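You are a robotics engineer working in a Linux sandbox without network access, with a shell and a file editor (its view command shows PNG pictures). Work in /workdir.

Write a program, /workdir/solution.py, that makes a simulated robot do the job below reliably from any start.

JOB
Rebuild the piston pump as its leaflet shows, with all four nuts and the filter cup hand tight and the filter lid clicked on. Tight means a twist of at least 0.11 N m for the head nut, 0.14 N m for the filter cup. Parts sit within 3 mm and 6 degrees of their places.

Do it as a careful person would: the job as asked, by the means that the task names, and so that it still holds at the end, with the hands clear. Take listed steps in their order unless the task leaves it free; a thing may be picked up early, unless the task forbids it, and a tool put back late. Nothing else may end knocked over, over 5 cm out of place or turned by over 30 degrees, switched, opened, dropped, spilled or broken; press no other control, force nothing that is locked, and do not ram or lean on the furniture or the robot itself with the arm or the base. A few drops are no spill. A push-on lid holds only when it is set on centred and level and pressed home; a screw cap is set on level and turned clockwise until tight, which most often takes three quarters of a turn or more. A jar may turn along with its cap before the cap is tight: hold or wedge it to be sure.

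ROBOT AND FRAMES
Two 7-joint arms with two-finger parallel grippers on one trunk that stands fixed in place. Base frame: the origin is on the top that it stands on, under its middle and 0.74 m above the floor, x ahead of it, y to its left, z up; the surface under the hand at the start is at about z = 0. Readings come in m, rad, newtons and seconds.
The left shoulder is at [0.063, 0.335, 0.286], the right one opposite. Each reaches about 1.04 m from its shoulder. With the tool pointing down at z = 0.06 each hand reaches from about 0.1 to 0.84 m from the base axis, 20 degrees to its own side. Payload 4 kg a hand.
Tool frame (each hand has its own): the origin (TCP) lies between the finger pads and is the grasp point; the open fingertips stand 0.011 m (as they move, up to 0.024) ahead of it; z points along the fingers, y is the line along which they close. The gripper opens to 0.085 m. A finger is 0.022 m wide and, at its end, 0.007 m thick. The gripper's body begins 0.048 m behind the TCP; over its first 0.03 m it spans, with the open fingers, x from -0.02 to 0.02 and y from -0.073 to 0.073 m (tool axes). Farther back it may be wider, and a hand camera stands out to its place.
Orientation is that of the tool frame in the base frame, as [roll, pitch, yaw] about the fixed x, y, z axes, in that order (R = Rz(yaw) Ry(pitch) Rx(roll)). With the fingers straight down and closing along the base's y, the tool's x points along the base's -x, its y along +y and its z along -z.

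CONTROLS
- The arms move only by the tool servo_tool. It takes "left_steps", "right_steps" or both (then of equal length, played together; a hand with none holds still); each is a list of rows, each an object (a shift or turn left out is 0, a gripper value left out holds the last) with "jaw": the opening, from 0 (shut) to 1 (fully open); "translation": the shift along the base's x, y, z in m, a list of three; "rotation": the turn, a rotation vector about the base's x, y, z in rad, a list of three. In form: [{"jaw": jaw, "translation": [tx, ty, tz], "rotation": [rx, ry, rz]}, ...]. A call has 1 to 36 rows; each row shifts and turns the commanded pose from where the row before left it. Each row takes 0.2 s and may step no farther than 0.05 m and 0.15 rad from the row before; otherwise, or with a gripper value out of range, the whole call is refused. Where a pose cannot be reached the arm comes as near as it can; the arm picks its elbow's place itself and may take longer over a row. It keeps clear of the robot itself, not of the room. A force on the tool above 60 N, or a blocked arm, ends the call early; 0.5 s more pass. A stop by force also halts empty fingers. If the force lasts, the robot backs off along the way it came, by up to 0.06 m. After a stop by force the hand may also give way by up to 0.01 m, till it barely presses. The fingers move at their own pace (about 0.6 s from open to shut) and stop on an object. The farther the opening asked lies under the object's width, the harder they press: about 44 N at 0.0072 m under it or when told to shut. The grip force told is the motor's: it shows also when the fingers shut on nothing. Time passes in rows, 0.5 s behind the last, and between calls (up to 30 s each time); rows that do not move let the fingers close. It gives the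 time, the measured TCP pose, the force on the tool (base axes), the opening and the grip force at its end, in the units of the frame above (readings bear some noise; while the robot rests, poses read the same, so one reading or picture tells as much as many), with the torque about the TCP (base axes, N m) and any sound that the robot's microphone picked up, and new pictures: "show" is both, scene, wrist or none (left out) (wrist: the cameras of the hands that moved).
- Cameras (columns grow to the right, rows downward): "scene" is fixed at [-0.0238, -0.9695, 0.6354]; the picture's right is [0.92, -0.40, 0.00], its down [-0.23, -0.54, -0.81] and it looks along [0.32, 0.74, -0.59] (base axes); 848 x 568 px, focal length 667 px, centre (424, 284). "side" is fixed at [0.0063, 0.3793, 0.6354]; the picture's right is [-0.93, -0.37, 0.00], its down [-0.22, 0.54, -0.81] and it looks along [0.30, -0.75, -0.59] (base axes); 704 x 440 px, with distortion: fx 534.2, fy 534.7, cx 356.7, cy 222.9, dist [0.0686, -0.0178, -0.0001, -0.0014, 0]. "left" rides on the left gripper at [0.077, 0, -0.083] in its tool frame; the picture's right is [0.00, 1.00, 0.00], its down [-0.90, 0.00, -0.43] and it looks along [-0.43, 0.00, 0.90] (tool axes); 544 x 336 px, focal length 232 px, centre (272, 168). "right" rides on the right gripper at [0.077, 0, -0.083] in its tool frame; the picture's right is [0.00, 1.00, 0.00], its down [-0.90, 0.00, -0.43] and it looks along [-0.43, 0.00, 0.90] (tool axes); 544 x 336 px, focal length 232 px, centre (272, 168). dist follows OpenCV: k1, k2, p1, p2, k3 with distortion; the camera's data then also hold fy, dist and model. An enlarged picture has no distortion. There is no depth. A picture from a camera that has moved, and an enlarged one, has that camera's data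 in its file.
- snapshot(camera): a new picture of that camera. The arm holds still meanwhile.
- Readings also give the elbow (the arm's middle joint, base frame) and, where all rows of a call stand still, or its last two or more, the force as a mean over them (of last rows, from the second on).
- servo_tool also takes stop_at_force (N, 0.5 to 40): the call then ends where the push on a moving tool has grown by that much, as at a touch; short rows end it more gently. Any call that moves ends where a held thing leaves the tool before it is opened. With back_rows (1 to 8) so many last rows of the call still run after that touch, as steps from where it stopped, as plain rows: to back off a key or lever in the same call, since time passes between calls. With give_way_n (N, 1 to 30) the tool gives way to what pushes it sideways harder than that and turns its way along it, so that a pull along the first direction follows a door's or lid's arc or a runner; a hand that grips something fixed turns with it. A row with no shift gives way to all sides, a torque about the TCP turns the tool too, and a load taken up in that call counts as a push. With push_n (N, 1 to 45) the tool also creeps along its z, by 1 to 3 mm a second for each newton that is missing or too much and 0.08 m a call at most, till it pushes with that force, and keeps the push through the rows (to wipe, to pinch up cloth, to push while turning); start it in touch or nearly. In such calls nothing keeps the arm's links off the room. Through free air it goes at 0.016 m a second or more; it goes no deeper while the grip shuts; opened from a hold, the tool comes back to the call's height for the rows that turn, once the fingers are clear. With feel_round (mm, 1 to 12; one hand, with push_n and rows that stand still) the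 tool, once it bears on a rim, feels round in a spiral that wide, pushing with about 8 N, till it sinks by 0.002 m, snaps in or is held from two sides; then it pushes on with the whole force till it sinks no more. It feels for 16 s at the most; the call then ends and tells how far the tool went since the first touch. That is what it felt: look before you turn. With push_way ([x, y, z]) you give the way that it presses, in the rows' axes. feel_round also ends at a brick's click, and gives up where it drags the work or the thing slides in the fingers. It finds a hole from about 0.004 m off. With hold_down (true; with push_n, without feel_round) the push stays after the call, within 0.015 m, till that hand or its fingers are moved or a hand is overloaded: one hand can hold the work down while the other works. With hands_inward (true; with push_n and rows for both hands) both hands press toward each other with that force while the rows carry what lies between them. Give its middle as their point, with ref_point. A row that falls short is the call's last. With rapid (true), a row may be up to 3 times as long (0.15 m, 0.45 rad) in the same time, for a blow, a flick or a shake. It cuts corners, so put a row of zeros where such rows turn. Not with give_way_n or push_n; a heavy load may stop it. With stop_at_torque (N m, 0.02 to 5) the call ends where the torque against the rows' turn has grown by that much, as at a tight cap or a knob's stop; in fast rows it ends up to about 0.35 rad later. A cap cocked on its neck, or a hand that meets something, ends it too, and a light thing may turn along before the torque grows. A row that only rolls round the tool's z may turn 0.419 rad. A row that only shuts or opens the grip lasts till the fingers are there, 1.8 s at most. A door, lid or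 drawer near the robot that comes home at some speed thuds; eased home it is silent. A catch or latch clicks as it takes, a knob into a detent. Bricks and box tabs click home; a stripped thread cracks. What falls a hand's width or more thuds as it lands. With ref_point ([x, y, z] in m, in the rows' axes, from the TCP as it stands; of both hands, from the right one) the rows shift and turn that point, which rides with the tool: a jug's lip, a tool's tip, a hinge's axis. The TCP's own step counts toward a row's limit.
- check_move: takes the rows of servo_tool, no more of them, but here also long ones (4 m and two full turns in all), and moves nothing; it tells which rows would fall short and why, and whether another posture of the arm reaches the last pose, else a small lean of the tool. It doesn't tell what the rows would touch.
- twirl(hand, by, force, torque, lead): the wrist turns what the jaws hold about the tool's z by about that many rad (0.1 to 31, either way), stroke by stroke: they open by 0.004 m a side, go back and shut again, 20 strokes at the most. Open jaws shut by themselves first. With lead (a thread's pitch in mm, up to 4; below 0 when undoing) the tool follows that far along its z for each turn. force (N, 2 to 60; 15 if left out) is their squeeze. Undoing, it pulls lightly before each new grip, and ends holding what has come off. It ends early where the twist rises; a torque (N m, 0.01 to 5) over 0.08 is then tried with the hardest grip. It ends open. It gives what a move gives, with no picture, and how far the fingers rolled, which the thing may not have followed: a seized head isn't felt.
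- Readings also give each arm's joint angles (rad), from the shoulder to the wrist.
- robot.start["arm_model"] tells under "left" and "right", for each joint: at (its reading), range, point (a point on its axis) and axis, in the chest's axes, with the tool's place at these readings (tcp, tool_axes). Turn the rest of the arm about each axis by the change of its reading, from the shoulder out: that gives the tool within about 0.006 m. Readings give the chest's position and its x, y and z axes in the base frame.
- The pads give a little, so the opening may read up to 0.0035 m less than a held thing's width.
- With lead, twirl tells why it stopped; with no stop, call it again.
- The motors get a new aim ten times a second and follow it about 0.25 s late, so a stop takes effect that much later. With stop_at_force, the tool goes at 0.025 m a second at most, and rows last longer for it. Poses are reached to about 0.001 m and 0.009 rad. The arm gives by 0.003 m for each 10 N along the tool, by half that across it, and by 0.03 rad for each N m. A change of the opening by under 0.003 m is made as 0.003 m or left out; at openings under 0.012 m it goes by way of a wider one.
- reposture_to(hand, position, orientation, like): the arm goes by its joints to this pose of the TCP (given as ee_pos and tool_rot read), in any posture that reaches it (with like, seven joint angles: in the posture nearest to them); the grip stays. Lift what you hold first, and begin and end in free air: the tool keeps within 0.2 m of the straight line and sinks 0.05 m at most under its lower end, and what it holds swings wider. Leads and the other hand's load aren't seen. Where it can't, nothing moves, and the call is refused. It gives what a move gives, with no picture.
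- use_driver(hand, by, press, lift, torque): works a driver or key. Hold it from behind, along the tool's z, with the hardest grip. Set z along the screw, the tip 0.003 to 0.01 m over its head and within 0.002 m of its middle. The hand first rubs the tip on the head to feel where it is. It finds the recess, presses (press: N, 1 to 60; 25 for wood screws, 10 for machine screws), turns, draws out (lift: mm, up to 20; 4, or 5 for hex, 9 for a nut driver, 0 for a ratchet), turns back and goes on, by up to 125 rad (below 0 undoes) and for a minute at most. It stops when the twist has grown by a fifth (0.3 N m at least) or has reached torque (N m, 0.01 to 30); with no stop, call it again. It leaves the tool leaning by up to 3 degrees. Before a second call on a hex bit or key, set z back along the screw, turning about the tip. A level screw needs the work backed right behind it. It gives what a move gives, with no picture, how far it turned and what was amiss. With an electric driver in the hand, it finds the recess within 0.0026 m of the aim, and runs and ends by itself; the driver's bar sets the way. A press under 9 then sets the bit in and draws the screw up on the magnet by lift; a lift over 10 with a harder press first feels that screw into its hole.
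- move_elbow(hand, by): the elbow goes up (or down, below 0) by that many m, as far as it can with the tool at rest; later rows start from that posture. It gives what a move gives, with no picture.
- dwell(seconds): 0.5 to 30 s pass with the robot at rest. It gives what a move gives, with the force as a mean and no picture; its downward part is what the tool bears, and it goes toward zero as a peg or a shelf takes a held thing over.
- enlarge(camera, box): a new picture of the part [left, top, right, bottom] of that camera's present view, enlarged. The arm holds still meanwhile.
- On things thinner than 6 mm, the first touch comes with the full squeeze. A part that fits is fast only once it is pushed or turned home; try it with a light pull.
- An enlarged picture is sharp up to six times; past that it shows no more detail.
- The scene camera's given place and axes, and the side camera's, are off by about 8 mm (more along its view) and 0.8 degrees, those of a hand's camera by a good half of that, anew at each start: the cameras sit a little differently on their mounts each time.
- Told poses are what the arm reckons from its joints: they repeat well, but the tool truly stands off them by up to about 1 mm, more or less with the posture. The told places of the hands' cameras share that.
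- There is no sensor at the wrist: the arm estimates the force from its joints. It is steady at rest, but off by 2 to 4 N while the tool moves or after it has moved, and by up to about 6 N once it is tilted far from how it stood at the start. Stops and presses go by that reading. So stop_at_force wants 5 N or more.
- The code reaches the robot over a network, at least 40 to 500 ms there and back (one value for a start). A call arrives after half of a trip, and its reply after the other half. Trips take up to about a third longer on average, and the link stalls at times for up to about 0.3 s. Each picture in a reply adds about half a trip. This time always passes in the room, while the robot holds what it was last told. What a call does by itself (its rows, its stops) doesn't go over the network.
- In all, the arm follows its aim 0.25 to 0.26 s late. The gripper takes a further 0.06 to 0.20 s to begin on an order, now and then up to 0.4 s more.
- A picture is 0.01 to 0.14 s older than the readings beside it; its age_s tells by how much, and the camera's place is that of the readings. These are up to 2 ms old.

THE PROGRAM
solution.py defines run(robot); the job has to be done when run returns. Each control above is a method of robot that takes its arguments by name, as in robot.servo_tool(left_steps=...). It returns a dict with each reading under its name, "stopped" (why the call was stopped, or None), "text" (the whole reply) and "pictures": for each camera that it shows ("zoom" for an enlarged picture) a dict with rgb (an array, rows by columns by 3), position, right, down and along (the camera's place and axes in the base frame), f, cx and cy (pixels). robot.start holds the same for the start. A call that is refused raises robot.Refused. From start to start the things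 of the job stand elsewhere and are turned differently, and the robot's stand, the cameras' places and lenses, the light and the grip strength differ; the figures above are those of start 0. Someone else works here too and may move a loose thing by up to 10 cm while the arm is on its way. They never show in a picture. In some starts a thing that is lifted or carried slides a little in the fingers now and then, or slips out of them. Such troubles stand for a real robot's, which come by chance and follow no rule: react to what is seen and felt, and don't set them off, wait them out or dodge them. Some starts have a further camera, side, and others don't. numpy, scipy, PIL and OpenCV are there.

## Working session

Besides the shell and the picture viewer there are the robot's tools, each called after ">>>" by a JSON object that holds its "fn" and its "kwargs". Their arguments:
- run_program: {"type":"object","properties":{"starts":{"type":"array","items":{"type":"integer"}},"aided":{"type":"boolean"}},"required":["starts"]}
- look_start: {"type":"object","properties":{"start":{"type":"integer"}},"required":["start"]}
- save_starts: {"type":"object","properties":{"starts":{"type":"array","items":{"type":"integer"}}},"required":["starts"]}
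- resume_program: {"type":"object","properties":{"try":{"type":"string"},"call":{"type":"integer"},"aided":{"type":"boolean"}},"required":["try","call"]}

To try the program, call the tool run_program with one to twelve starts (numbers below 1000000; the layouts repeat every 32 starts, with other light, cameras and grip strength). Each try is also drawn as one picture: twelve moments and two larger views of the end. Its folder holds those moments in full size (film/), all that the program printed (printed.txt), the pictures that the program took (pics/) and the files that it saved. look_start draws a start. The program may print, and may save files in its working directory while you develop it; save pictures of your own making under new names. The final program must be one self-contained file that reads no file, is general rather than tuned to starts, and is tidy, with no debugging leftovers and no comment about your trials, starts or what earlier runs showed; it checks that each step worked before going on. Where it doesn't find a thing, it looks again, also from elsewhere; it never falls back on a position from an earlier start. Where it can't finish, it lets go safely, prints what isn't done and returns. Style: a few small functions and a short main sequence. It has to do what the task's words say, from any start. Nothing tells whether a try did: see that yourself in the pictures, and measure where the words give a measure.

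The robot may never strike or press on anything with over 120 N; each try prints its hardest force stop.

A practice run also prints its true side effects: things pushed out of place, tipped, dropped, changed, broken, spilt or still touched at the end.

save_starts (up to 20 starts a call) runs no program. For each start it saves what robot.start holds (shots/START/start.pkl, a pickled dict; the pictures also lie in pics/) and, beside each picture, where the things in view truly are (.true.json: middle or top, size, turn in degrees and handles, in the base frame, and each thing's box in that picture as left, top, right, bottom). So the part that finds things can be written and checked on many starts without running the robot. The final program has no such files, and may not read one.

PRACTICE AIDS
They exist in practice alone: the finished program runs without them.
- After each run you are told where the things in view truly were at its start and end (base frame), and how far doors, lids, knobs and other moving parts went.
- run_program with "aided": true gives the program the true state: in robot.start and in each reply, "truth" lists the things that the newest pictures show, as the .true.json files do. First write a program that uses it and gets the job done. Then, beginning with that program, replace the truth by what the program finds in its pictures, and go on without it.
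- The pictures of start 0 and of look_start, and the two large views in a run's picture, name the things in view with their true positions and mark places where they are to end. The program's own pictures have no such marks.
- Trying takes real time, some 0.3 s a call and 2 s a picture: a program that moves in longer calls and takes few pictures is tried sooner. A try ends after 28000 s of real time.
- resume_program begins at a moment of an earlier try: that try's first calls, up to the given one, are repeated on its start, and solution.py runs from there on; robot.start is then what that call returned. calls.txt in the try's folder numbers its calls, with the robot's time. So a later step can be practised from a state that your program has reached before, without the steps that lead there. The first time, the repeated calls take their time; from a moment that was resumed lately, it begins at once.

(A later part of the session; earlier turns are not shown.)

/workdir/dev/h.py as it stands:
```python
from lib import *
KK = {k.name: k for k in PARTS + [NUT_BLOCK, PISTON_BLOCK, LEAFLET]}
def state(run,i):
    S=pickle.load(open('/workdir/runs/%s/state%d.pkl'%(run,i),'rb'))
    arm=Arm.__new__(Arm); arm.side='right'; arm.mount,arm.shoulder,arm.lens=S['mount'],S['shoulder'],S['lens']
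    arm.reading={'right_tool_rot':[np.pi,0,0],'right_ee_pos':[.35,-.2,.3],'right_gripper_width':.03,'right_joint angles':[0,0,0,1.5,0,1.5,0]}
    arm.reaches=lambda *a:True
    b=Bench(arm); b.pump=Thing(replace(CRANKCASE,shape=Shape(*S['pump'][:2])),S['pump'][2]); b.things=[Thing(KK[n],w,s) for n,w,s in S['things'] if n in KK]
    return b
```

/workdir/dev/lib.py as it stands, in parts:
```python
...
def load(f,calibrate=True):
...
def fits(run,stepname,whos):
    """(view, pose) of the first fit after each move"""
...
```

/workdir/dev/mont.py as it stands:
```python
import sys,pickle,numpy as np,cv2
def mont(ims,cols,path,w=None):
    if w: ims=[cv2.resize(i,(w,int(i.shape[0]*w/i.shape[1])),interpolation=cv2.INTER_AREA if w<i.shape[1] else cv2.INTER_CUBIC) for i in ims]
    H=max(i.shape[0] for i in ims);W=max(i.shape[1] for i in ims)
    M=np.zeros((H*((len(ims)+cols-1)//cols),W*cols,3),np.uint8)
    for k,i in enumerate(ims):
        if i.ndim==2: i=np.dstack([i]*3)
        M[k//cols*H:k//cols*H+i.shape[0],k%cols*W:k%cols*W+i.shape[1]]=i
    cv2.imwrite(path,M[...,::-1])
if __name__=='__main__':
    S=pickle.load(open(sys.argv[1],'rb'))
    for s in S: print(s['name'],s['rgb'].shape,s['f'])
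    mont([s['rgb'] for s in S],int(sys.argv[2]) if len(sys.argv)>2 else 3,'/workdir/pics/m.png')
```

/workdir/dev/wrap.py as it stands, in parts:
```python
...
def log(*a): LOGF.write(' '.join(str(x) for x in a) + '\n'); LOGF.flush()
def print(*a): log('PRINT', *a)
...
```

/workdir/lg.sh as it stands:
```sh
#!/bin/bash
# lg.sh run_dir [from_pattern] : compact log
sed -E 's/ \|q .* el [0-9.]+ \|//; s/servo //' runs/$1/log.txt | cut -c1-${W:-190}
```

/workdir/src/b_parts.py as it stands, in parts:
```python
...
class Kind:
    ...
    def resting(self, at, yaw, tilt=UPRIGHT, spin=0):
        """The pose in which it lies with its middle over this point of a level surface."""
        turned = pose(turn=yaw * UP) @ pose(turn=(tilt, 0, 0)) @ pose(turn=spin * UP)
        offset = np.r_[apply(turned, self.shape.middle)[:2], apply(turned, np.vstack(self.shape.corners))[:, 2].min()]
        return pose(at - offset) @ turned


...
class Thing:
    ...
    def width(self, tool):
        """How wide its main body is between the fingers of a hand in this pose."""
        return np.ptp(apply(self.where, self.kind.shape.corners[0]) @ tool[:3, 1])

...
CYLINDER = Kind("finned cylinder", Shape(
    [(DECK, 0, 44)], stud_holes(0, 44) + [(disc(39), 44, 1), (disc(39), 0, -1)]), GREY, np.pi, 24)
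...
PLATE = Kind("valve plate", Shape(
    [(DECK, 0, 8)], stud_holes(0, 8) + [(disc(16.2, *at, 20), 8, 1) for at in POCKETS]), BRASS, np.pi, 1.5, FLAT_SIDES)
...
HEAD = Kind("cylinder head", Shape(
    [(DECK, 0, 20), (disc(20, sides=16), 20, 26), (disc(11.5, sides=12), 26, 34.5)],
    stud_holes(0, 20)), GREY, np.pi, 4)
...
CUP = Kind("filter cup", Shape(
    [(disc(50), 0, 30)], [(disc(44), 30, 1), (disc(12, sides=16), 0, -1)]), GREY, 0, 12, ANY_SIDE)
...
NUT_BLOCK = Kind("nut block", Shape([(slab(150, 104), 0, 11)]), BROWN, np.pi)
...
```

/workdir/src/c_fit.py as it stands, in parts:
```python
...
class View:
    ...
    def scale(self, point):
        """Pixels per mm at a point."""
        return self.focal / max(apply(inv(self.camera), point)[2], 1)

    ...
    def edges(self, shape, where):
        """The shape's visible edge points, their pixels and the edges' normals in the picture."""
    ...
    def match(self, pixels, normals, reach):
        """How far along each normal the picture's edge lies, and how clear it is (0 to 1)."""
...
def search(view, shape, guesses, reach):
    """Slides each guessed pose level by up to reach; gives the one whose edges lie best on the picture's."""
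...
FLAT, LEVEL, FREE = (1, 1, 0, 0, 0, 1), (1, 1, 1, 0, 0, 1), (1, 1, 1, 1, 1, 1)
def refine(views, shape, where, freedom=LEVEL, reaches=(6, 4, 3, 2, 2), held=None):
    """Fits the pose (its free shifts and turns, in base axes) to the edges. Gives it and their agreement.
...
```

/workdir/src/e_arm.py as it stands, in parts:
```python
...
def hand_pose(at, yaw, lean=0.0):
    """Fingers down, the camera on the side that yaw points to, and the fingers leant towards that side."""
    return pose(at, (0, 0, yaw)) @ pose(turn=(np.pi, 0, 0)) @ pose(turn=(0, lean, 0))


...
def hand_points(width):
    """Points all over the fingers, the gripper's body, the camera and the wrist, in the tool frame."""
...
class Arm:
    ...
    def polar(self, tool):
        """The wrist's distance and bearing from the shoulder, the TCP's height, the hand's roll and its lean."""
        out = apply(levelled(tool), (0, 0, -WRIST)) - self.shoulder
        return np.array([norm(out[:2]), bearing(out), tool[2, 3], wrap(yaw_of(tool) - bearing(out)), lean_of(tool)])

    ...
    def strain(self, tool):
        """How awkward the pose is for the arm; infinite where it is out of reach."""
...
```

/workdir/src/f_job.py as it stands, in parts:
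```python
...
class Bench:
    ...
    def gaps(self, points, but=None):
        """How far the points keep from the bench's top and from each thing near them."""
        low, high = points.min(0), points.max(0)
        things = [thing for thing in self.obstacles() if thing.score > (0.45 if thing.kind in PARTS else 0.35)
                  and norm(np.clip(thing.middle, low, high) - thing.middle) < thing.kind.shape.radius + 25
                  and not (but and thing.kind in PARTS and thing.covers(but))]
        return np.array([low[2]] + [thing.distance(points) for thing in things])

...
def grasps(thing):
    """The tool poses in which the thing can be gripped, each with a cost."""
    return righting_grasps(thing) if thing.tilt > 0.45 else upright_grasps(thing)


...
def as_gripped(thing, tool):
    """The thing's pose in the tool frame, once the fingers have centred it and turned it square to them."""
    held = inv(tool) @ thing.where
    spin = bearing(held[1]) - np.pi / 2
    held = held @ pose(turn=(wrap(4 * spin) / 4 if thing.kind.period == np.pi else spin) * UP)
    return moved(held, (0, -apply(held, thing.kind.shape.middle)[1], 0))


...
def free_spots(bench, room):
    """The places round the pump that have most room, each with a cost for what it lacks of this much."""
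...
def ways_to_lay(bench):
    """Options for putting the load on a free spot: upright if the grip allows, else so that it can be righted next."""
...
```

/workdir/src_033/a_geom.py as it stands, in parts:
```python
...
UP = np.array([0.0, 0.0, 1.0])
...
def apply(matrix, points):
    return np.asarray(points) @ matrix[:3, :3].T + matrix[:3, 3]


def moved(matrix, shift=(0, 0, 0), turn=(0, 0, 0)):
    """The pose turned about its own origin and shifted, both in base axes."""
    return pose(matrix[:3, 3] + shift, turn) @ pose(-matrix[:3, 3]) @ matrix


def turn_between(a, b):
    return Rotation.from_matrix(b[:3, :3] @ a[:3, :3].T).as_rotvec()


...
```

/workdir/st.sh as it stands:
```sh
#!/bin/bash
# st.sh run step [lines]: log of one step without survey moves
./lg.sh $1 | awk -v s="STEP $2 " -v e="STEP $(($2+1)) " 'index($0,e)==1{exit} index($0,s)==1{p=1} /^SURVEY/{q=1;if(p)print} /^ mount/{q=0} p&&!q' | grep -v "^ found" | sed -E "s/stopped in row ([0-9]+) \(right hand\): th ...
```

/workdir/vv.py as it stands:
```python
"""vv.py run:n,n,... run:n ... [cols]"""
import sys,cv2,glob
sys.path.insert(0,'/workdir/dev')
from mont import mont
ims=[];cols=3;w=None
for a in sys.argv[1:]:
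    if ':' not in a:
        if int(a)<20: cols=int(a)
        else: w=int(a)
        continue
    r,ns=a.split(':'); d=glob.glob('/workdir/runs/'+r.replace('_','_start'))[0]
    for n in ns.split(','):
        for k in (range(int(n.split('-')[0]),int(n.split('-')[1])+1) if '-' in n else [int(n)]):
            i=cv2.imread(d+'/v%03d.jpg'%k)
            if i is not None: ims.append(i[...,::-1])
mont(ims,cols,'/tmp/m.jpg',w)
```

```bash
cd /workdir/dev; cat > c125.py <<'E'
from h import *
b=state('036_start125',2); b.things=[t for t in b.things if t.kind is not PLATE]
b.things+=[Thing(NUT_BLOCK,NUT_BLOCK.resting(np.array([205,-246,0]),-1.55),0.64)]
th=Thing(PLATE,PLATE.resting(np.array([296.7,-178.5,0]),np.radians(73.9),np.pi)); b.things.append(th)
for tool,cost in sorted(grasps(th),key=lambda g:g[1])[:16]:
    print('cost %.1f'%cost,b.arm.polar(tool),'w %.0f'%th.width(tool),'strain %.0f'%b.arm.strain(tool),b.gaps(apply(tool,hand_points(round(min(th.width(tool)+12,85)))),th).round(1))
tool=hand_pose((298.4,-169.4,21),np.radians(73.9),0); b.load=Thing(PLATE,as_gripped(th,tool)); b.things.remove(th); b.arm.reading['right_gripper_width']=.056
O=list(ways_to_lay(b)); print(len(O),[ (round(c),a[:2].round()) for c,a in free_spots(b,PLATE.shape.radius+40)][:8])
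for o in O[:12]:
    print(o[0],[ (b.arm.polar(t),round(b.arm.strain(t),0),b.gaps(apply(t,hand_points(65))).round(1)) for t in o[2:]])
E
python c125.py
```

```text
cost 11.8 [201.13  -0.68  20.12   1.97   1.1 ] w 56 strain inf [  2.5 111.   27.2  17.5  36.6  15.5  27.6   7.2  -4.9  39.1]
cost 11.8 [514.24   0.14  17.4    2.72   1.1 ] w 78 strain 43 [  2.4 -21.8  40.2  19.    0.3  19.1   3.9  31. ]
cost 11.8 [232.67   1.72  17.4   -2.01   1.1 ] w 78 strain 35 [  2.4 146.3  32.9  12.7  25.9   0.8  23.5 -12.   36.3]
cost 11.8 [533.15   0.93  20.12  -2.79   1.1 ] w 56 strain 45 [  2.5  73.3  32.6  13.   22.   76.   34.2   1.5 -20.7  -6.8]
cost 14.3 [195.46  -0.6   21.26   1.89   1.  ] w 56 strain inf [  2.8 110.   32.1  20.2  48.   15.3  30.7   7.2  -3.9  38.2]
cost 14.3 [499.85   0.15  18.02   2.71   1.  ] w 78 strain 40 [ 2.6 -9.9 40.3 24.1  6.7 18.3  3.9 30. ]
cost 14.3 [226.46   1.66  18.02  -1.94   1.  ] w 78 strain inf [  2.6 145.4  33.   13.2  34.6   4.   30.6 -11.4  36.3]
cost 14.3 [518.07   0.92  21.26  -2.78   1.  ] w 56 strain 41 [  2.8  80.   33.2  12.9  28.3  87.8  33.5   1.4 -21.3  -6.5]
cost 15.8 [201.13  -0.68  20.12   1.97   1.1 ] w 56 strain inf [  2.5 111.   27.2  17.5  36.6  15.5  27.6   7.2  -4.9  39.1]
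cost 15.8 [514.24   0.14  17.4    2.72   1.1 ] w 78 strain 43 [  2.4 -21.8  40.2  19.    0.3  19.1   3.9  31. ]
cost 15.8 [232.67   1.72  17.4   -2.01   1.1 ] w 78 strain 35 [  2.4 146.3  32.9  12.7  25.9   0.8  23.5 -12.   36.3]
cost 15.8 [533.15   0.93  20.12  -2.79   1.1 ] w 56 strain 45 [  2.5  73.3  32.6  13.   22.   76.   34.2   1.5 -20.7  -6.8]
cost 18.3 [195.46  -0.6   21.26   1.89   1.  ] w 56 strain inf [  2.8 110.   32.1  20.2  48.   15.3  30.7   7.2  -3.9  38.2]
cost 18.3 [499.85   0.15  18.02   2.71   1.  ] w 78 strain 40 [ 2.6 -9.9 40.3 24.1  6.7 18.3  3.9 30. ]
cost 18.3 [226.46   1.66  18.02  -1.94   1.  ] w 78 strain inf [  2.6 145.4  33.   13.2  34.6   4.   30.6 -11.4  36.3]
cost 18.3 [518.07   0.92  21.26  -2.78   1.  ] w 56 strain 41 [  2.8  80.   33.2  12.9  28.3  87.8  33.5   1.4 -21.3  -6.5]
288 [(0, array([ 80., 125.])), (0, array([ 80., 165.])), (0, array([120., 125.])), (0, array([120., 165.])), (0, array([160., 125.])), (0, array([160., 165.])), (1, array([160.,  85.])), (2, array([200., 165.]))]
0.0 [(array([455.74,   1.51,  21.  ,  -1.51,   0.  ]), np.float64(0.0), array([ 3.5, 29.2])), (array([528.27,   2.1 ,  20.12,  -2.1 ,   1.1 ]), inf, array([2.1, 9.3]))]
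0.0 [(array([460.26,   1.51,  21.  ,  -0.99,   0.  ]), np.float64(0.0), array([ 3.5, 32.4])), (array([386.34,   2.21,  20.12,  -1.69,   1.1 ]), inf, array([  2.1,  70.2, -29.1]))]
0.0 [(array([463.44,   1.52,  21.  ,  -0.47,   0.  ]), np.float64(0.0), array([ 3.5, 76. , 53.2])), (array([239.45,   2.12,  20.12,  -1.07,   1.1 ]), inf, array([  2.1,  38.7, -39.2]))]
0.0 [(array([464.45,   1.53,  21.  ,   0.04,   0.  ]), np.float64(0.0), array([ 3.5, 54.2])), (array([167.16,   1.45,  20.12,   0.12,   1.1 ]), inf, array([  2.1,  16.7,  70. , -22.5]))]
0.0 [(array([463.04,   1.54,  21.  ,   0.56,   0.  ]), np.float64(0.0), array([ 3.5, 37.2])), (array([262.58,   0.89,  20.12,   1.2 ,   1.1 ]), np.float64(36.0), array([ 2.1, 66.2, 80.9, 21.1, 78.6, -4.4,  3.8]))]
0.0 [(array([459.56,   1.54,  21.  ,   1.07,   0.  ]), np.float64(0.0), array([ 3.5, 32.4])), (array([411.54,   0.85,  20.12,   1.76,   1.1 ]), np.float64(42.0), array([  2.1, 107.9,  75.5,  38.5,  49.8,  85.9,  14.2,  -1.6,  34.4]))]
0.0 [(array([454.93,   1.55,  21.  ,   1.59,   0.  ]), np.float64(0.0), array([ 3.5, 27.9])), (array([549.81,   0.97,  20.12,   2.17,   1.1 ]), np.float64(36.0), array([ 2.1, 86.1, 27.8, 40.3, 29.2, 68.4]))]
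0.0 [(array([450.35,   1.54,  21.  ,   2.12,   0.  ]), np.float64(1.0), array([ 3.5, -4.2])), (array([657.34,   1.15,  20.12,   2.52,   1.1 ]), np.float64(35.0), array([  2.1, 108.2,  60.2,  46.9,  49. ,  42.6,  51.4]))]
0.0 [(array([447.09,   1.54,  21.  ,   2.65,   0.  ]), np.float64(2.0), array([  3.5, -16.7])), (array([723.89,   1.34,  20.12,   2.85,   1.1 ]), inf, array([  2.1, 101.3,  57.8,  44. ,  29.4,  65.9]))]
0.0 [(array([446.04,   1.53,  21.  ,  -3.1 ,   0.  ]), inf, array([  3.5, -19.2])), (array([743.92,   1.54,  20.12,  -3.11,   1.1 ]), inf, array([ 2.1, 28.1, 71.9]))]
0.0 [(array([447.5 ,   1.52,  21.  ,  -2.56,   0.  ]), np.float64(1.0), array([ 3.5, 19.8])), (array([715.83,   1.75,  20.12,  -2.79,   1.1 ]), inf, array([ 2.1, 49.2, 55.9]))]
0.0 [(array([451.06,   1.51,  21.  ,  -2.03,   0.  ]), np.float64(1.0), array([ 3.5, 23.2])), (array([641.86,   1.94,  20.12,  -2.46,   1.1 ]), np.float64(35.0), array([ 2.1, 74.2, 34.1]))]
```

```bash
cd /workdir; grep -n "calib\|^ mount\|^STEP\|PRINT" runs/036_start102/log.txt | cut -c1-220; for s in 85 110 113 114 115 116 118 119 120 121 125; do grep "calib" runs/036_start$s/log.txt | cut -c1-70 | tr '\n' ' '; grep -m1 "^ mount" runs/036_start$s/log.txt | cut -c1-60; done
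```

```text
20: calib fingers 0.75 1
21: calib [0.   0.06 0.  ] 1.7 ['0.65', '0.69', '0.62', '0.52', '0.48', '0.49', '0.42', '0.62']
22: mount [-3.75  5.46  2.74] [-10.61  -5.45  -7.61] pump [ 329.38 -203.73    0.  ] yaw -89.9 tilt [0. 0.]
35:STEP 0 finned cylinder call 36 real 262
73:STEP 1 piston call 68 real 321
78:PRINT Trouble: the piston is not where it was seen.
96: mount [-3.75  5.46  2.74] [-10.61  -5.45  -7.61] pump [ 329.59 -203.55   -0.  ] yaw -90.0 tilt [0. 0.]
112:PRINT Trouble: the piston is not where it was seen.
130: mount [-3.75  5.46  2.74] [-10.61  -5.45  -7.61] pump [ 329.54 -203.69   -0.  ] yaw -90.0 tilt [0. 0.]
198:STEP 2 valve plate call 197 real 706
230:STEP 3 disc valve call 228 real 747
268:STEP 4 disc valve call 266 real 839
297:STEP 5 cylinder head call 295 real 909
309:PRINT Trouble: the cylinder head was not recognised in the fingers.
313:PRINT Trouble: the cylinder head was not recognised in the fingers.
346: mount [-3.75  5.46  2.74] [-10.61  -5.45  -7.61] pump [ 329.33 -204.28   -0.  ] yaw -90.0 tilt [0. 0.]
386:STEP 6 head nut call 378 real 1089
463:STEP 7 head nut call 449 real 1371
510:PRINT Trouble: the head nut does not go into its place.
553:PRINT Trouble: the head nut does not go into its place.
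580: mount [-3.75  5.46  2.74] [-10.61  -5.45  -7.61] pump [ 329.77 -203.46    0.  ] yaw -90.3 tilt [0. 0.]
654:STEP 8 head nut call 649 real 1812
740:STEP 9 head nut call 735 real 2016
766:PRINT Trouble: the pump was not recognised.
826:STEP 10 filter cup call 823 real 2222
839:PRINT Trouble: the filter cup was not recognised in the fingers.
844:PRINT Trouble: the filter cup was not recognised in the fingers.
871: mount [-3.75  5.46  2.74] [-10.61  -5.45  -7.61] pump [ 329.64 -203.39   -0.  ] yaw -90.1 tilt [0. 0.]
939:STEP 11 pleated filter call 938 real 2435
975:STEP 12 filter lid call 970 real 2472
1062:PRINT Trouble: the filter lid is not seen on the pump.
1086: mount [-3.75  5.46  2.74] [-10.61  -5.45  -7.61] pump [ 329.73 -203.9    -0.  ] yaw -90.1 tilt [0. 0.]
1091:PRINT Trouble: no filter lid was found.
1115: mount [-3.75  5.46  2.74] [-10.61  -5.45  -7.61] pump [ 329.27 -203.     -0.  ] yaw -90.2 tilt [0. 0.]
1120:PRINT Trouble: no filter lid was found.
 calib fingers 0.70 1  calib [-0.04  0.01  0.  ] -0.1 ['0.59', '0.63', '0.61', '0.59', '0.59  mount [ 1.92  6.12 10.3 ] [-0.88  2.63  2.9 ] pump [ 330.28
 calib fingers 0.72 1  calib [-0.02 -0.03  0.  ] -0.7 ['0.71', '0.69', '0.63', '0.67', '0.65  mount [ 0.18  1.83 -6.1 ] [ 2.51 -1.11  0.65] pump [280.6 -
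 calib fingers 0.76 1  calib [ 0.01 -0.    0.  ] 0.3 ['0.64', '0.71', '0.65', '0.59', '0.52'  mount [ 1.09  2.68 -7.12] [ 1.11  4.12 -9.36] pump [ 329.45
 calib fingers 0.67 1  calib [0.05 0.01 0.  ] -1.2 ['0.64', '0.67', '0.67', '0.63', '0.64']  mount [ 2.98  0.63 -2.32] [3.67 5.04 0.8 ] pump [329.96 -54
 calib fingers 0.77 1  calib [-0.04 -0.03  0.  ] 0.5 ['0.71', '0.71', '0.67', '0.69', '0.55'  mount [0.39 2.38 6.64] [1.5  4.21 4.85] pump [ 330.25 -103.
 calib fingers 0.76 1  calib [ 0.02 -0.    0.  ] 0.8 ['0.71', '0.77', '0.68', '0.63', '0.52'  mount [ 0.11  1.87 -8.82] [1.37 4.24 2.59] pump [ 330.68 -4
 calib fingers 0.77 1  calib [-0.05 -0.    0.  ] 0.9 ['0.66', '0.70', '0.62', '0.64', '0.55'  mount [-3.58  3.09 -3.28] [-4.42  6.98 -2.71] pump [ 330.07
 calib fingers 0.71 1  calib [0.01 0.   0.  ] 0.8 ['0.63', '0.68', '0.65', '0.60', '0.55', '  mount [-2.08  1.54 -9.92] [3.18 7.08 2.56] pump [ 331.06 -2
 calib fingers 0.71 1  calib [-0.03 -0.05  0.  ] -1.2 ['0.73', '0.70', '0.67', '0.71', '0.58  mount [-5.78  3.98 -2.32] [ 6.39  2.32 -5.73] pump [ 331.18
 calib fingers 0.70 1  calib [-0.05 -0.01  0.  ] 0.1 ['0.56', '0.60', '0.58', '0.58', '0.54'  mount [-2.31  2.51 -2.96] [-1.15  2.79  0.77] pump [279.68 
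 calib fingers 0.74 1  calib [-0.02  0.03  0.  ] 0.5 ['0.65', '0.65', '0.57', '0.54', '0.62'  mount [ 2.12 -4.42 -1.73] [-5.12 -6.65 -0.66] pump [279.79 
```

```bash
cd /workdir; W=150 ./st.sh 036_start102 0 40; W=150 ./st.sh 036_start102 5 22; python vv.py 036_102:1-12 4 400
```

```text
STEP 0 finned cylinder call 36 real 262
 #38 95.0 12 [ 118.1 -115.1 168.2] F [0.4, -0.2, 1.4] Mz 0.12 w 68.0 0.0
 #39 98.3 2 sf14 [ 118.4 -114.8 105.6] F [-0.9, -0.5, 2.6] Mz 0.17 w 68.0 0.1
 fit hover finned cylinder [ 119.47 -115.97 0. ] yaw 148.8 tilt [0. 0.] moved [ 1.31 -1.03 0. ] score 0.48 SIDE 0 []
 fit 2 recognise [ 119.11 -115.82 -1.71] yaw 148.8 tilt [0. 0.] score 0.88 
 #42 100.5 2 [ 117.9 -116.3 70.4] F [0.4, -0.7, 2.2] Mz 0.13 w 68.0 0.0
 #43 102.6 6 sf8 [ 118.3 -115.6 45.8] F [-0.4, -1.4, 2.4] Mz 0.14 w 68.0 0.1
 #44 104.0 2 [ 118.3 -115.7 45.8] F [-0.9, -1.1, 2.3] Mz 0.17 w 56.0 22.1
 #45 105.5 3 [ 117.6 -115.9 86.2] F [0.9, -0.5, -4.1] Mz 0.07 w 56.0 21.6
 #47 109.2 12 [ 329.9 -152.7 203.4] F [-0.7, -0.6, -1.6] Mz 0.0 w 56.0 21.6
 #48 110.4 1 sf14 [ 329.2 -151.9 195.4] F [-1.0, -1.8, -0.8] Mz 0.01 w 56.0 21.7
 fit 3 measure_load [ 329.3 -154.32 148.53] yaw 90.1 tilt [-0.1 0.31] score 0.46 off [ 0.01 0.45 -0.04]
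 fit 4 measure_load [ 329.3 -154.32 148.53] yaw 90.1 tilt [-0.1 0.31] score 0.46 off [ 0.01 0.45 -0.04]
 fit 5 measure_pump [ 329.66 -204.27 0. ] yaw -89.9 tilt [0. 0.] score 0.52 
 #51 113.0 2 [ 329.7 -202.9 196.3] F [0.1, 0.4, -2.7] Mz -0.03 w 56.0 22.1
 #52 114.3 1 sf10 [ 329.5 -203.2 185. ] F [-1.0, -0.9, -0.1] Mz 0.11 w 56.0 21.3
 fit 6 measure_load [ 329.3 -204.84 138.66] yaw 90.1 tilt [0.04 0.08] score 0.49 off [ 0.05 0.44 -0.04]
 fit 7 measure_load [ 329.29 -204.85 138.66] yaw 90.1 tilt [0.04 0.08] score 0.49 off [ 0.04 0.44 -0.03]
 #54 116.1 1 [ 330.3 -201.9 184.2] F [-1.1, -1.1, -0.5] Mz 0.13 w 56.0 21.2
 fit 8 measure_load [ 329.82 -204.12 137.88] yaw 90.1 tilt [0.03 0.06] score 0.49 off [ 0.05 0.44 -0.03]
 fit 9 measure_load [ 329.81 -204.11 137.88] yaw 90.1 tilt [0.03 0.06] score 0.49 off [ 0.04 0.44 -0.03]
 #56 119.4 9 sf7 [ 330.4 -202.2 179.8] F [-0.6, -0.4, -0.2] Mz 0.08 w 56.0 22.1 STOP9 force
 fit 10 measure_load [ 330.25 -204.11 133.38] yaw 90.1 tilt [0.04 0.07] score 0.48 off [ 0.05 0.44 -0.03]
 fit 11 measure_load [ 330.24 -204.11 133.38] yaw 90.1 tilt [0.03 0.07] score 0.48 off [ 0.04 0.44 -0.03]
 #58 121.2 1 [ 330. -202.6 184.7] F [-0.6, -0.3, -3.4] Mz 0.13 w 56.0 21.4
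 fit 12 measure_load [ 329.88 -204.43 138.37] yaw 90.1 tilt [0.02 0.08] score 0.50 off [ 0.05 0.45 -0.03]
 fit 13 measure_load [ 329.87 -204.43 138.37] yaw 90.1 tilt [0.02 0.08] score 0.50 off [ 0.05 0.45 -0.03]
 #60 124.7 9 sf7 [ 329.9 -202.1 180. ] F [-0.3, -0.4, -0.7] Mz 0.2 w 56.0 22.2 STOP9 force
 fit 14 measure_load [ 329.79 -203.7 133.38] yaw 90.1 tilt [0.03 0.07] score 0.48 off [ 0.02 0.45 -0.04]
 fit 15 measure_load [ 329.78 -203.7 133.37] yaw 90.1 tilt [0.02 0.07] score 0.48 off [ 0.01 0.45 -0.04]
 #62 135.4 2 {'push_n': 9, 'feel_round': 3, 'push_way': [0, 0, -1]} [ 329.2 -204.4 100.1] F [-0.2, -0.1, 0.6] Mz 0.09 w 56.0 22.0 the right tool wen
 #63 138.0 8 sf7 [ 329.1 -204. 95.6] F [0.1, -1.0, -0.9] Mz -0.05 w 56.0 21.4 STOP8 force
 fit 16 measure_load [ 329.45 -205.95 49.42] yaw 90.1 tilt [-0.22 0.13] score 0.45 off [0. 0.4 0.03]
 fit 17 measure_load [ 329.44 -205.95 49.42] yaw 90.1 tilt [-0.22 0.13] score 0.45 off [0. 0.4 0.03]
 #65 140.1 2 [ 329.3 -204. 95.7] F [0.0, -0.9, 2.0] Mz -0.04 w 65.5 0.0
 #67 142.5 6 [ 329.5 -204.4 209.3] F [-0.1, -1.3, -0.7] Mz 0.17 w 65.5 0.1
 fit 18 measure_pump [ 329.57 -204.44 0. ] yaw -89.9 tilt [0. 0.] score 0.53 
 fit 19 seen_on_pump [ 329.34 -203.56 47.93] yaw -89.9 tilt [0. 0.] score 0.87 
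STEP 5 cylinder head call 295 real 909
 #297 596.6 11 [188.1 77.5 167.8] F [0.7, -1.4, 0.8] Mz 0.21 w 68.3 0.1
 #298 600.8 2 sf14 [189.7 76.3 84.3] F [-0.7, -0.2, 2.0] Mz 0.17 w 68.3 0.1
 fit hover cylinder head [187.89 77.5 -0. ] yaw 167.7 tilt [0. 0.] moved [-1.04 0.62 -0. ] score 0.34 SIDE 0 []
 fit 80 recognise [188.46 77.42 -1.95] yaw 167.7 tilt [0. 0.] score 0.69 
 #301 603.0 2 [190.6 75.8 49.6] F [-0.4, -0.5, 2.1] Mz 0.16 w 68.3 0.1
 #302 605.0 6 sf8 [190. 76. 24.1] F [-0.3, -1.0, 2.2] Mz 0.24 w 68.0 0.0
 #303 606.6 2 [190.3 76.1 24.5] F [0.0, 0.0, 2.3] Mz 0.24 w 56.0 21.4
 #304 608.8 3 [188.9 76.4 63.9] F [-0.4, -0.6, -1.2] Mz 0.17 w 56.0 21.6
 #306 612.6 13 [ 328.8 -256.1 175.1] F [-0.8, 1.1, -2.1] Mz 0.18 w 56.0 22.2
 fit 81 measure_load [ 328.61 -250.57 150.03] yaw 90.2 tilt [0. 0.1] score 0.26 off [-0.01 -0.61 0.47]
 fit 82 measure_load [ 328.6 -250.58 150.03] yaw 90.2 tilt [0.01 0.09] score 0.26 off [-0.01 -0.62 0.48]
PRINT Trouble: the cylinder head was not recognised in the fingers.
 #309 614.7 1 [ 330.2 -255.3 174.7] F [-1.4, 0.4, -1.5] Mz 0.12 w 56.0 22.1
 fit 83 measure_load [ 329.97 -249.83 149.65] yaw 90.1 tilt [-0.18 -0.35] score 0.24 off [-0.01 -0.61 0.48]
 fit 84 measure_load [ 329.97 -249.83 149.65] yaw 90.1 tilt [-0.18 -0.34] score 0.24 off [-0.01 -0.6 0.48]
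PRINT Trouble: the cylinder head was not recognised in the fingers.
 fit 85 measure_load [ 329.99 -249.85 149.76] yaw 90.1 tilt [-0.18 -0.34] score 0.25 off [-0. -0.62 0.48]
 fit 86 measure_load [ 330. -249.84 149.76] yaw 90.1 tilt [-0.18 -0.34] score 0.24 off [ 0. -0.61 0.48]
 #313 620.9 10 [173.1 56.6 175.5] F [-0.3, 0.0, -1.7] Mz 0.21 w 56.0 22.1
 #314 626.9 3 sf14 [171.3 55.8 50.1] F [-0.8, -0.9, 0.4] Mz 0.2 w 56.0 21.6
 fit 87 measure_load [167.49 58.93 24.25] yaw 150.1 tilt [-0.27 -0.02] score 0.24 off [ 0.47 -0.27 0.46]
```

View /tmp/m.jpg

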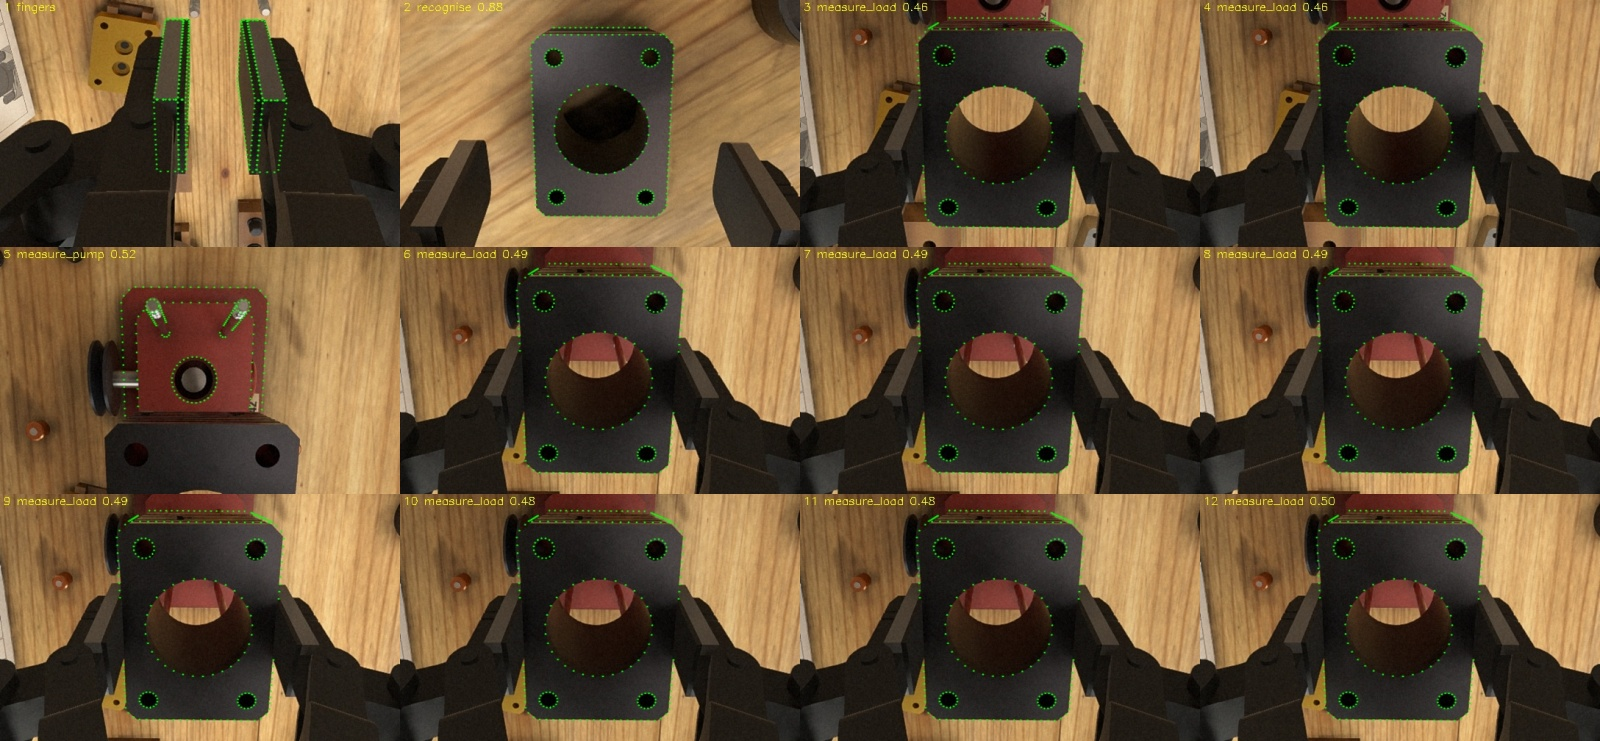

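```bash
cd /workdir/dev; cat > res.py <<'E'
import sys,glob,re,numpy as np
np.set_printoptions(suppress=True,precision=1,linewidth=220)
for d in sorted(glob.glob('/workdir/runs/%s_*'%sys.argv[1])):
    step=-1; rec={}; seen={}; load={}; cal=''
    for l in open(d+'/log.txt'):
        if l.startswith('STEP'): step=int(l.split()[1])
        if l.startswith(' calib ['): cal=l.split(']')[1].split()[0]
        m=re.match(r' fit \d+ (\w+) \[(.*?)\] yaw (\S+) tilt \[(.*?)\] score ([\d.]+)( off \[(.*)\])?',l)
        if not m: continue
        p=[float(x) for x in m[2].split()]
        if m[1]=='recognise': rec[step]=p[2]
        if m[1]=='seen_on_pump': seen[step]=p[2]
        if m[1]=='measure_load': load.setdefault(step,(float(m[5]),[float(x) for x in m[7].split()][2]))
    S={0:50,2:94,5:102,10:128,12:153}
    print(d[-12:],'cal',cal,'| rec',*['%5.1f'%(rec.get(k,np.nan)-11.5*(k==2)) for k in (0,2,5,10,12)],'| seen',*['%5.1f'%(seen.get(k,np.nan)-v) for k,v in S.items()],'| load',*['%.2f/%4.1f'%load.get(k,(0,0)) for k in S])
E
python res.py 036; python res.py 035
```

```text
036_start102 cal 1.7 | rec  -1.7  -1.7  -1.9  -2.2  -1.6 | seen  -2.1  -1.2  -1.8  -2.0   1.5 | load 0.46/-0.0 0.57/ 0.2 0.26/ 0.5 0.32/ 0.2 0.53/ 0.5
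036_start110 cal -0.7 | rec   0.1   0.7   0.4  26.3   nan | seen  -0.2   0.4   0.5   nan   nan | load 0.77/ 0.2 0.79/ 0.3 0.69/ 0.0 0.00/ 0.0 0.00/ 0.0
036_start113 cal 0.3 | rec  -0.1   0.9   0.3  -0.1   0.7 | seen  -0.1   0.4   0.5  -0.2   0.2 | load 0.80/-0.1 0.70/ 0.7 0.58/ 0.2 0.59/ 0.0 0.80/ 0.3
036_start114 cal -1.2 | rec  -0.6   0.1  -0.1  -0.7   0.1 | seen  -1.2  -0.2   0.2  -1.3  -0.6 | load 0.75/-0.1 0.78/ 0.1 0.56/ 0.0 0.50/ 0.0 0.77/-0.3
036_start115 cal 0.5 | rec   0.2   0.5   0.2   0.1   0.4 | seen  -0.1  -0.1   0.4   0.3   0.6 | load 0.80/ 0.1 0.64/ 0.7 0.57/ 0.5 0.68/-0.2 0.56/ 0.8
036_start116 cal 0.8 | rec  -0.2   0.7   0.1  -0.4   0.8 | seen  -0.4   0.3   0.2  -0.3   0.3 | load 0.81/ 0.2 0.73/ 0.1 0.54/ 0.6 0.69/-0.1 0.66/-0.2
036_start118 cal 0.9 | rec  -0.1   0.3  -0.1  -0.2   0.8 | seen  -0.4  -0.3   0.1  -0.7  -0.1 | load 0.29/ 0.0 0.66/ 0.5 0.45/ 0.5 0.63/-0.5 0.76/ 0.5
036_start119 cal 0.8 | rec   0.1   0.6   0.4  -0.5   0.6 | seen  -0.1   0.4   0.5  -0.6   0.4 | load 0.81/ 0.0 0.69/ 0.4 0.57/ 0.6 0.61/ 0.2 0.60/ 0.7
036_start120 cal -1.2 | rec   0.4   0.8   0.7   0.5   1.3 | seen   0.3   0.6   1.0   0.4   0.9 | load 0.77/ 0.5 0.72/ 0.5 0.56/ 0.1 0.66/ 0.3 0.59/ 0.1
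036_start121 cal 0.1 | rec  -0.2   0.3   0.0  -0.3   0.7 | seen  -0.8   0.0   0.5  -0.5   0.2 | load 0.67/ 0.1 0.72/ 0.1 0.61/-0.1 0.58/ 0.1 0.76/ 0.2
036_start125 cal 0.5 | rec  -2.0  -4.9   nan   nan   nan | seen  -1.3   nan   nan   nan   nan | load 0.32/-0.6 0.49/-0.2 0.00/ 0.0 0.00/ 0.0 0.00/ 0.0
/036_start85 cal -0.1 | rec  -0.5  -0.1  -0.2  -0.7   0.4 | seen  -0.3  -0.1  -0.3  -0.8  -0.2 | load 0.32/ 0.5 0.54/ 0.5 0.33/ 0.5 0.40/ 0.2 0.66/-0.1
035_start101 cal 0.67 | rec  -1.1  -0.8  -0.9  -1.2  -0.5 | seen  -1.5  -1.1  -1.1  -1.1  -1.2 | load 0.64/-0.4 0.80/ 0.1 0.43/ 0.1 0.55/ 0.1 0.83/-0.3
035_start102 cal 0.52 | rec  -0.6  -0.0  -0.5  -0.7   nan | seen  -0.6  -0.3  -0.5  -0.8   nan | load 0.42/ 0.4 0.64/ 0.7 0.30/ 0.7 0.26/ 0.2 0.00/ 0.0
035_start108 cal 0.72 | rec  -0.1   0.4   0.1  -0.4   0.5 | seen  -0.6  -0.3   0.2  -0.5  -0.2 | load 0.75/ 0.1 0.58/ 0.0 0.66/ 0.1 0.45/ 0.7 0.67/ 0.0
035_start109 cal 0.72 | rec  -0.5   0.2  -0.7  -0.7   0.5 | seen  -0.4  -0.4  -0.0  -0.6  -0.4 | load 0.81/-0.1 0.64/-0.2 0.72/-0.2 0.60/-0.4 0.78/-0.1
035_start110 cal 0.66 | rec  -0.3   0.3  -0.2   nan   nan | seen  -0.2  -0.0   0.1   nan   nan | load 0.67/ 0.3 0.77/ 0.1 0.69/-0.0 0.00/ 0.0 0.00/ 0.0
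035_start111 cal 0.52 | rec  -0.5   0.3  -0.4  -0.5   0.0 | seen  -0.8  -0.2  -0.3  -0.3  -0.1 | load 0.74/-0.0 0.75/-0.2 0.44/ 0.3 0.50/ 0.1 0.70/ 0.4
035_start112 cal 0.50 | rec  -0.3   0.1  -0.1  -0.6   0.5 | seen  -0.7   0.1   0.0  -0.8  -0.3 | load 0.54/ 0.3 0.70/ 0.4 0.66/ 0.1 0.49/ 0.2 0.68/-0.2
035_start113 cal 0.71 | rec  -0.1   0.8   nan   nan   nan | seen   0.1   0.8   nan   nan   nan | load 0.77/-0.1 0.76/ 0.3 0.00/ 0.0 0.00/ 0.0 0.00/ 0.0
/035_start78 cal 0.71 | rec   0.3   0.6   0.5   nan   nan | seen  -0.0  -0.0   0.5   nan   nan | load 0.69/ 0.3 0.49/ 0.8 0.55/ 0.5 0.00/ 0.0 0.00/ 0.0
/035_start85 cal 0.73 | rec  -0.2   0.7   nan   nan   nan | seen  -0.1   0.3   nan   nan   nan | load 0.60/ 0.5 0.51/ 0.7 0.00/ 0.0 0.00/ 0.0 0.00/ 0.0
/035_start91 cal 0.74 | rec  -0.1   0.7   0.3  -0.0   0.9 | seen   0.1   0.8   0.3   0.1   0.6 | load 0.64/-0.1 0.54/ 0.2 0.58/ 0.0 0.53/-0.1 0.57/-0.0
/035_start97 cal 0.73 | rec  -0.5  -0.1  -0.1  -0.8   0.5 | seen  -0.4  -0.3  -0.2  -0.7  -0.3 | load 0.78/-0.1 0.70/ 0.3 0.62/ 0.1 0.53/-0.4 0.79/ 0.1
```

```bash
cd /workdir/dev; cat > lf.py <<'E'
from lib import *
ims=[]
for run,name,kind in [('036_start102','finned cylinder',CYLINDER),('036_start118','finned cylinder',CYLINDER),('036_start85','finned cylinder',CYLINDER),('036_start125','finned cylinder',CYLINDER),('036_start113','finned cylinder',CYLINDER),('036_start102','cylinder head',HEAD),('036_start102','filter cup',CUP),('036_start85','cylinder head',HEAD)]:
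    v,w,s,_=fits(run,name,['measure_load'])[0]
    R=[refine([v],kind.shape,search(v,kind.shape,[moved(w,dz*UP)],3),FREE,(10,8,6,4,3,2,2)) for dz in np.arange(-4,4.1,1)]
    w2,s2=max(R,key=lambda r:r[1])
    print(run,name,'was %.2f'%s,'best %.2f'%s2,(w2-w)[:3,3],np.degrees(turn_between(w,w2)),'scale %.1f'%v.scale(w[:3,3]),['%.2f/%.1f'%(r[1],(r[0]-w)[2,3]) for r in R])
    im=v.rgb.copy(); im=(255*(im/255)**.6).astype(np.uint8)
    pts,px,n=v.edges(kind.shape,w); sh,cl=v.match(px,n,2)
    for p,a,c in zip(px,sh,cl): cv2.circle(im,tuple((p*16).round().astype(int).tolist()),14,(0,255,0) if c*np.exp(-(a/1.5)**2)>.4 else (255,0,0),-1,cv2.LINE_AA,4)
    ims.append(im)
cv2.imwrite('/tmp/m.jpg',np.vstack([np.hstack([cv2.resize(i,(800,494)) for i in ims[k:k+2]]) for k in (0,2,5)])[...,::-1])
E
python lf.py
```

```text
036_start102 finned cylinder was 0.46 best 0.89 [-0.04  1.29 -1.35] [ 0.55 -0.03 -0.12] scale 2.7 ['0.89/-1.3', '0.89/-1.3', '0.89/-1.3', '0.89/-1.3', '0.89/-1.3', '0.89/-1.3', '0.89/-1.3', '0.37/2.3', '0.31/3.8']
036_start118 finned cylinder was 0.29 best 0.78 [ 0.25 -1.6  -2.91] [-0.2   0.12  0.18] scale 2.7 ['0.78/-2.9', '0.78/-2.9', '0.78/-2.9', '0.78/-2.9', '0.78/-2.9', '0.75/-2.9', '0.43/-0.8', '0.28/1.5', '0.23/3.6']
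036_start85 finned cylinder was 0.32 best 0.80 [-0.09 -1.49 -0.75] [-0.35  0.04  0.06] scale 2.7 ['0.80/-0.7', '0.80/-0.7', '0.80/-0.7', '0.80/-0.7', '0.80/-0.7', '0.80/-0.7', '0.80/-0.7', '0.35/1.2', '0.30/3.8']
036_start125 finned cylinder was 0.32 best 0.81 [ 0.07 -1.   -1.59] [-0.22 -0.04 -0.34] scale 2.7 ['0.81/-1.6', '0.81/-1.6', '0.81/-1.6', '0.81/-1.6', '0.81/-1.6', '0.81/-1.6', '0.81/-1.6', '0.31/0.0', '0.29/2.6']
036_start113 finned cylinder was 0.80 best 0.85 [ 0.01 -0.27  0.16] [-0.07 -0.05  0.13] scale 2.7 ['0.57/-0.7', '0.85/0.2', '0.85/0.2', '0.85/0.2', '0.85/0.2', '0.85/0.2', '0.85/0.2', '0.85/0.2', '0.85/0.2']
036_start102 cylinder head was 0.26 best 0.00 [ 0.  0. -4.] [0. 0. 0.] scale 1.1 ['0.00/-4.0', '0.00/-3.0', '0.00/-2.0', '0.00/-1.0', '0.00/0.0', '0.00/1.0', '0.00/2.0', '0.00/3.0', '0.00/4.0']Traceback (most recent call last):
  File "/workdir/dev/lf.py", line 9, in <module>
    pts,px,n=v.edges(kind.shape,w); sh,cl=v.match(px,n,2)
                                          ~~~~~~~^^^^^^^^
  File "/workdir/src/c_fit.py", line 72, in match
    colours = sum(sample(self.rgb, line + k * aside) for k in (-1, 0, 1)) / 3
              ~~~^^^^^^^^^^^^^^^^^^^^^^^^^^^^^^^^^^^^^^^^^^^^^^^^^^^^^^^^
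  File "/workdir/src/c_fit.py", line 72, in <genexpr>
    colours = sum(sample(self.rgb, line + k * aside) for k in (-1, 0, 1)) / 3
                  ~~~~~~^^^^^^^^^^^^^^^^^^^^^^^^^^^^
  File "/workdir/src/c_fit.py", line 4, in sample
    pixels = np.atleast_3d(pixels.astype(np.float32)).reshape(len(pixels), -1, 2)
ValueError: cannot reshape array of size 0 into shape (0,newaxis,2)
```

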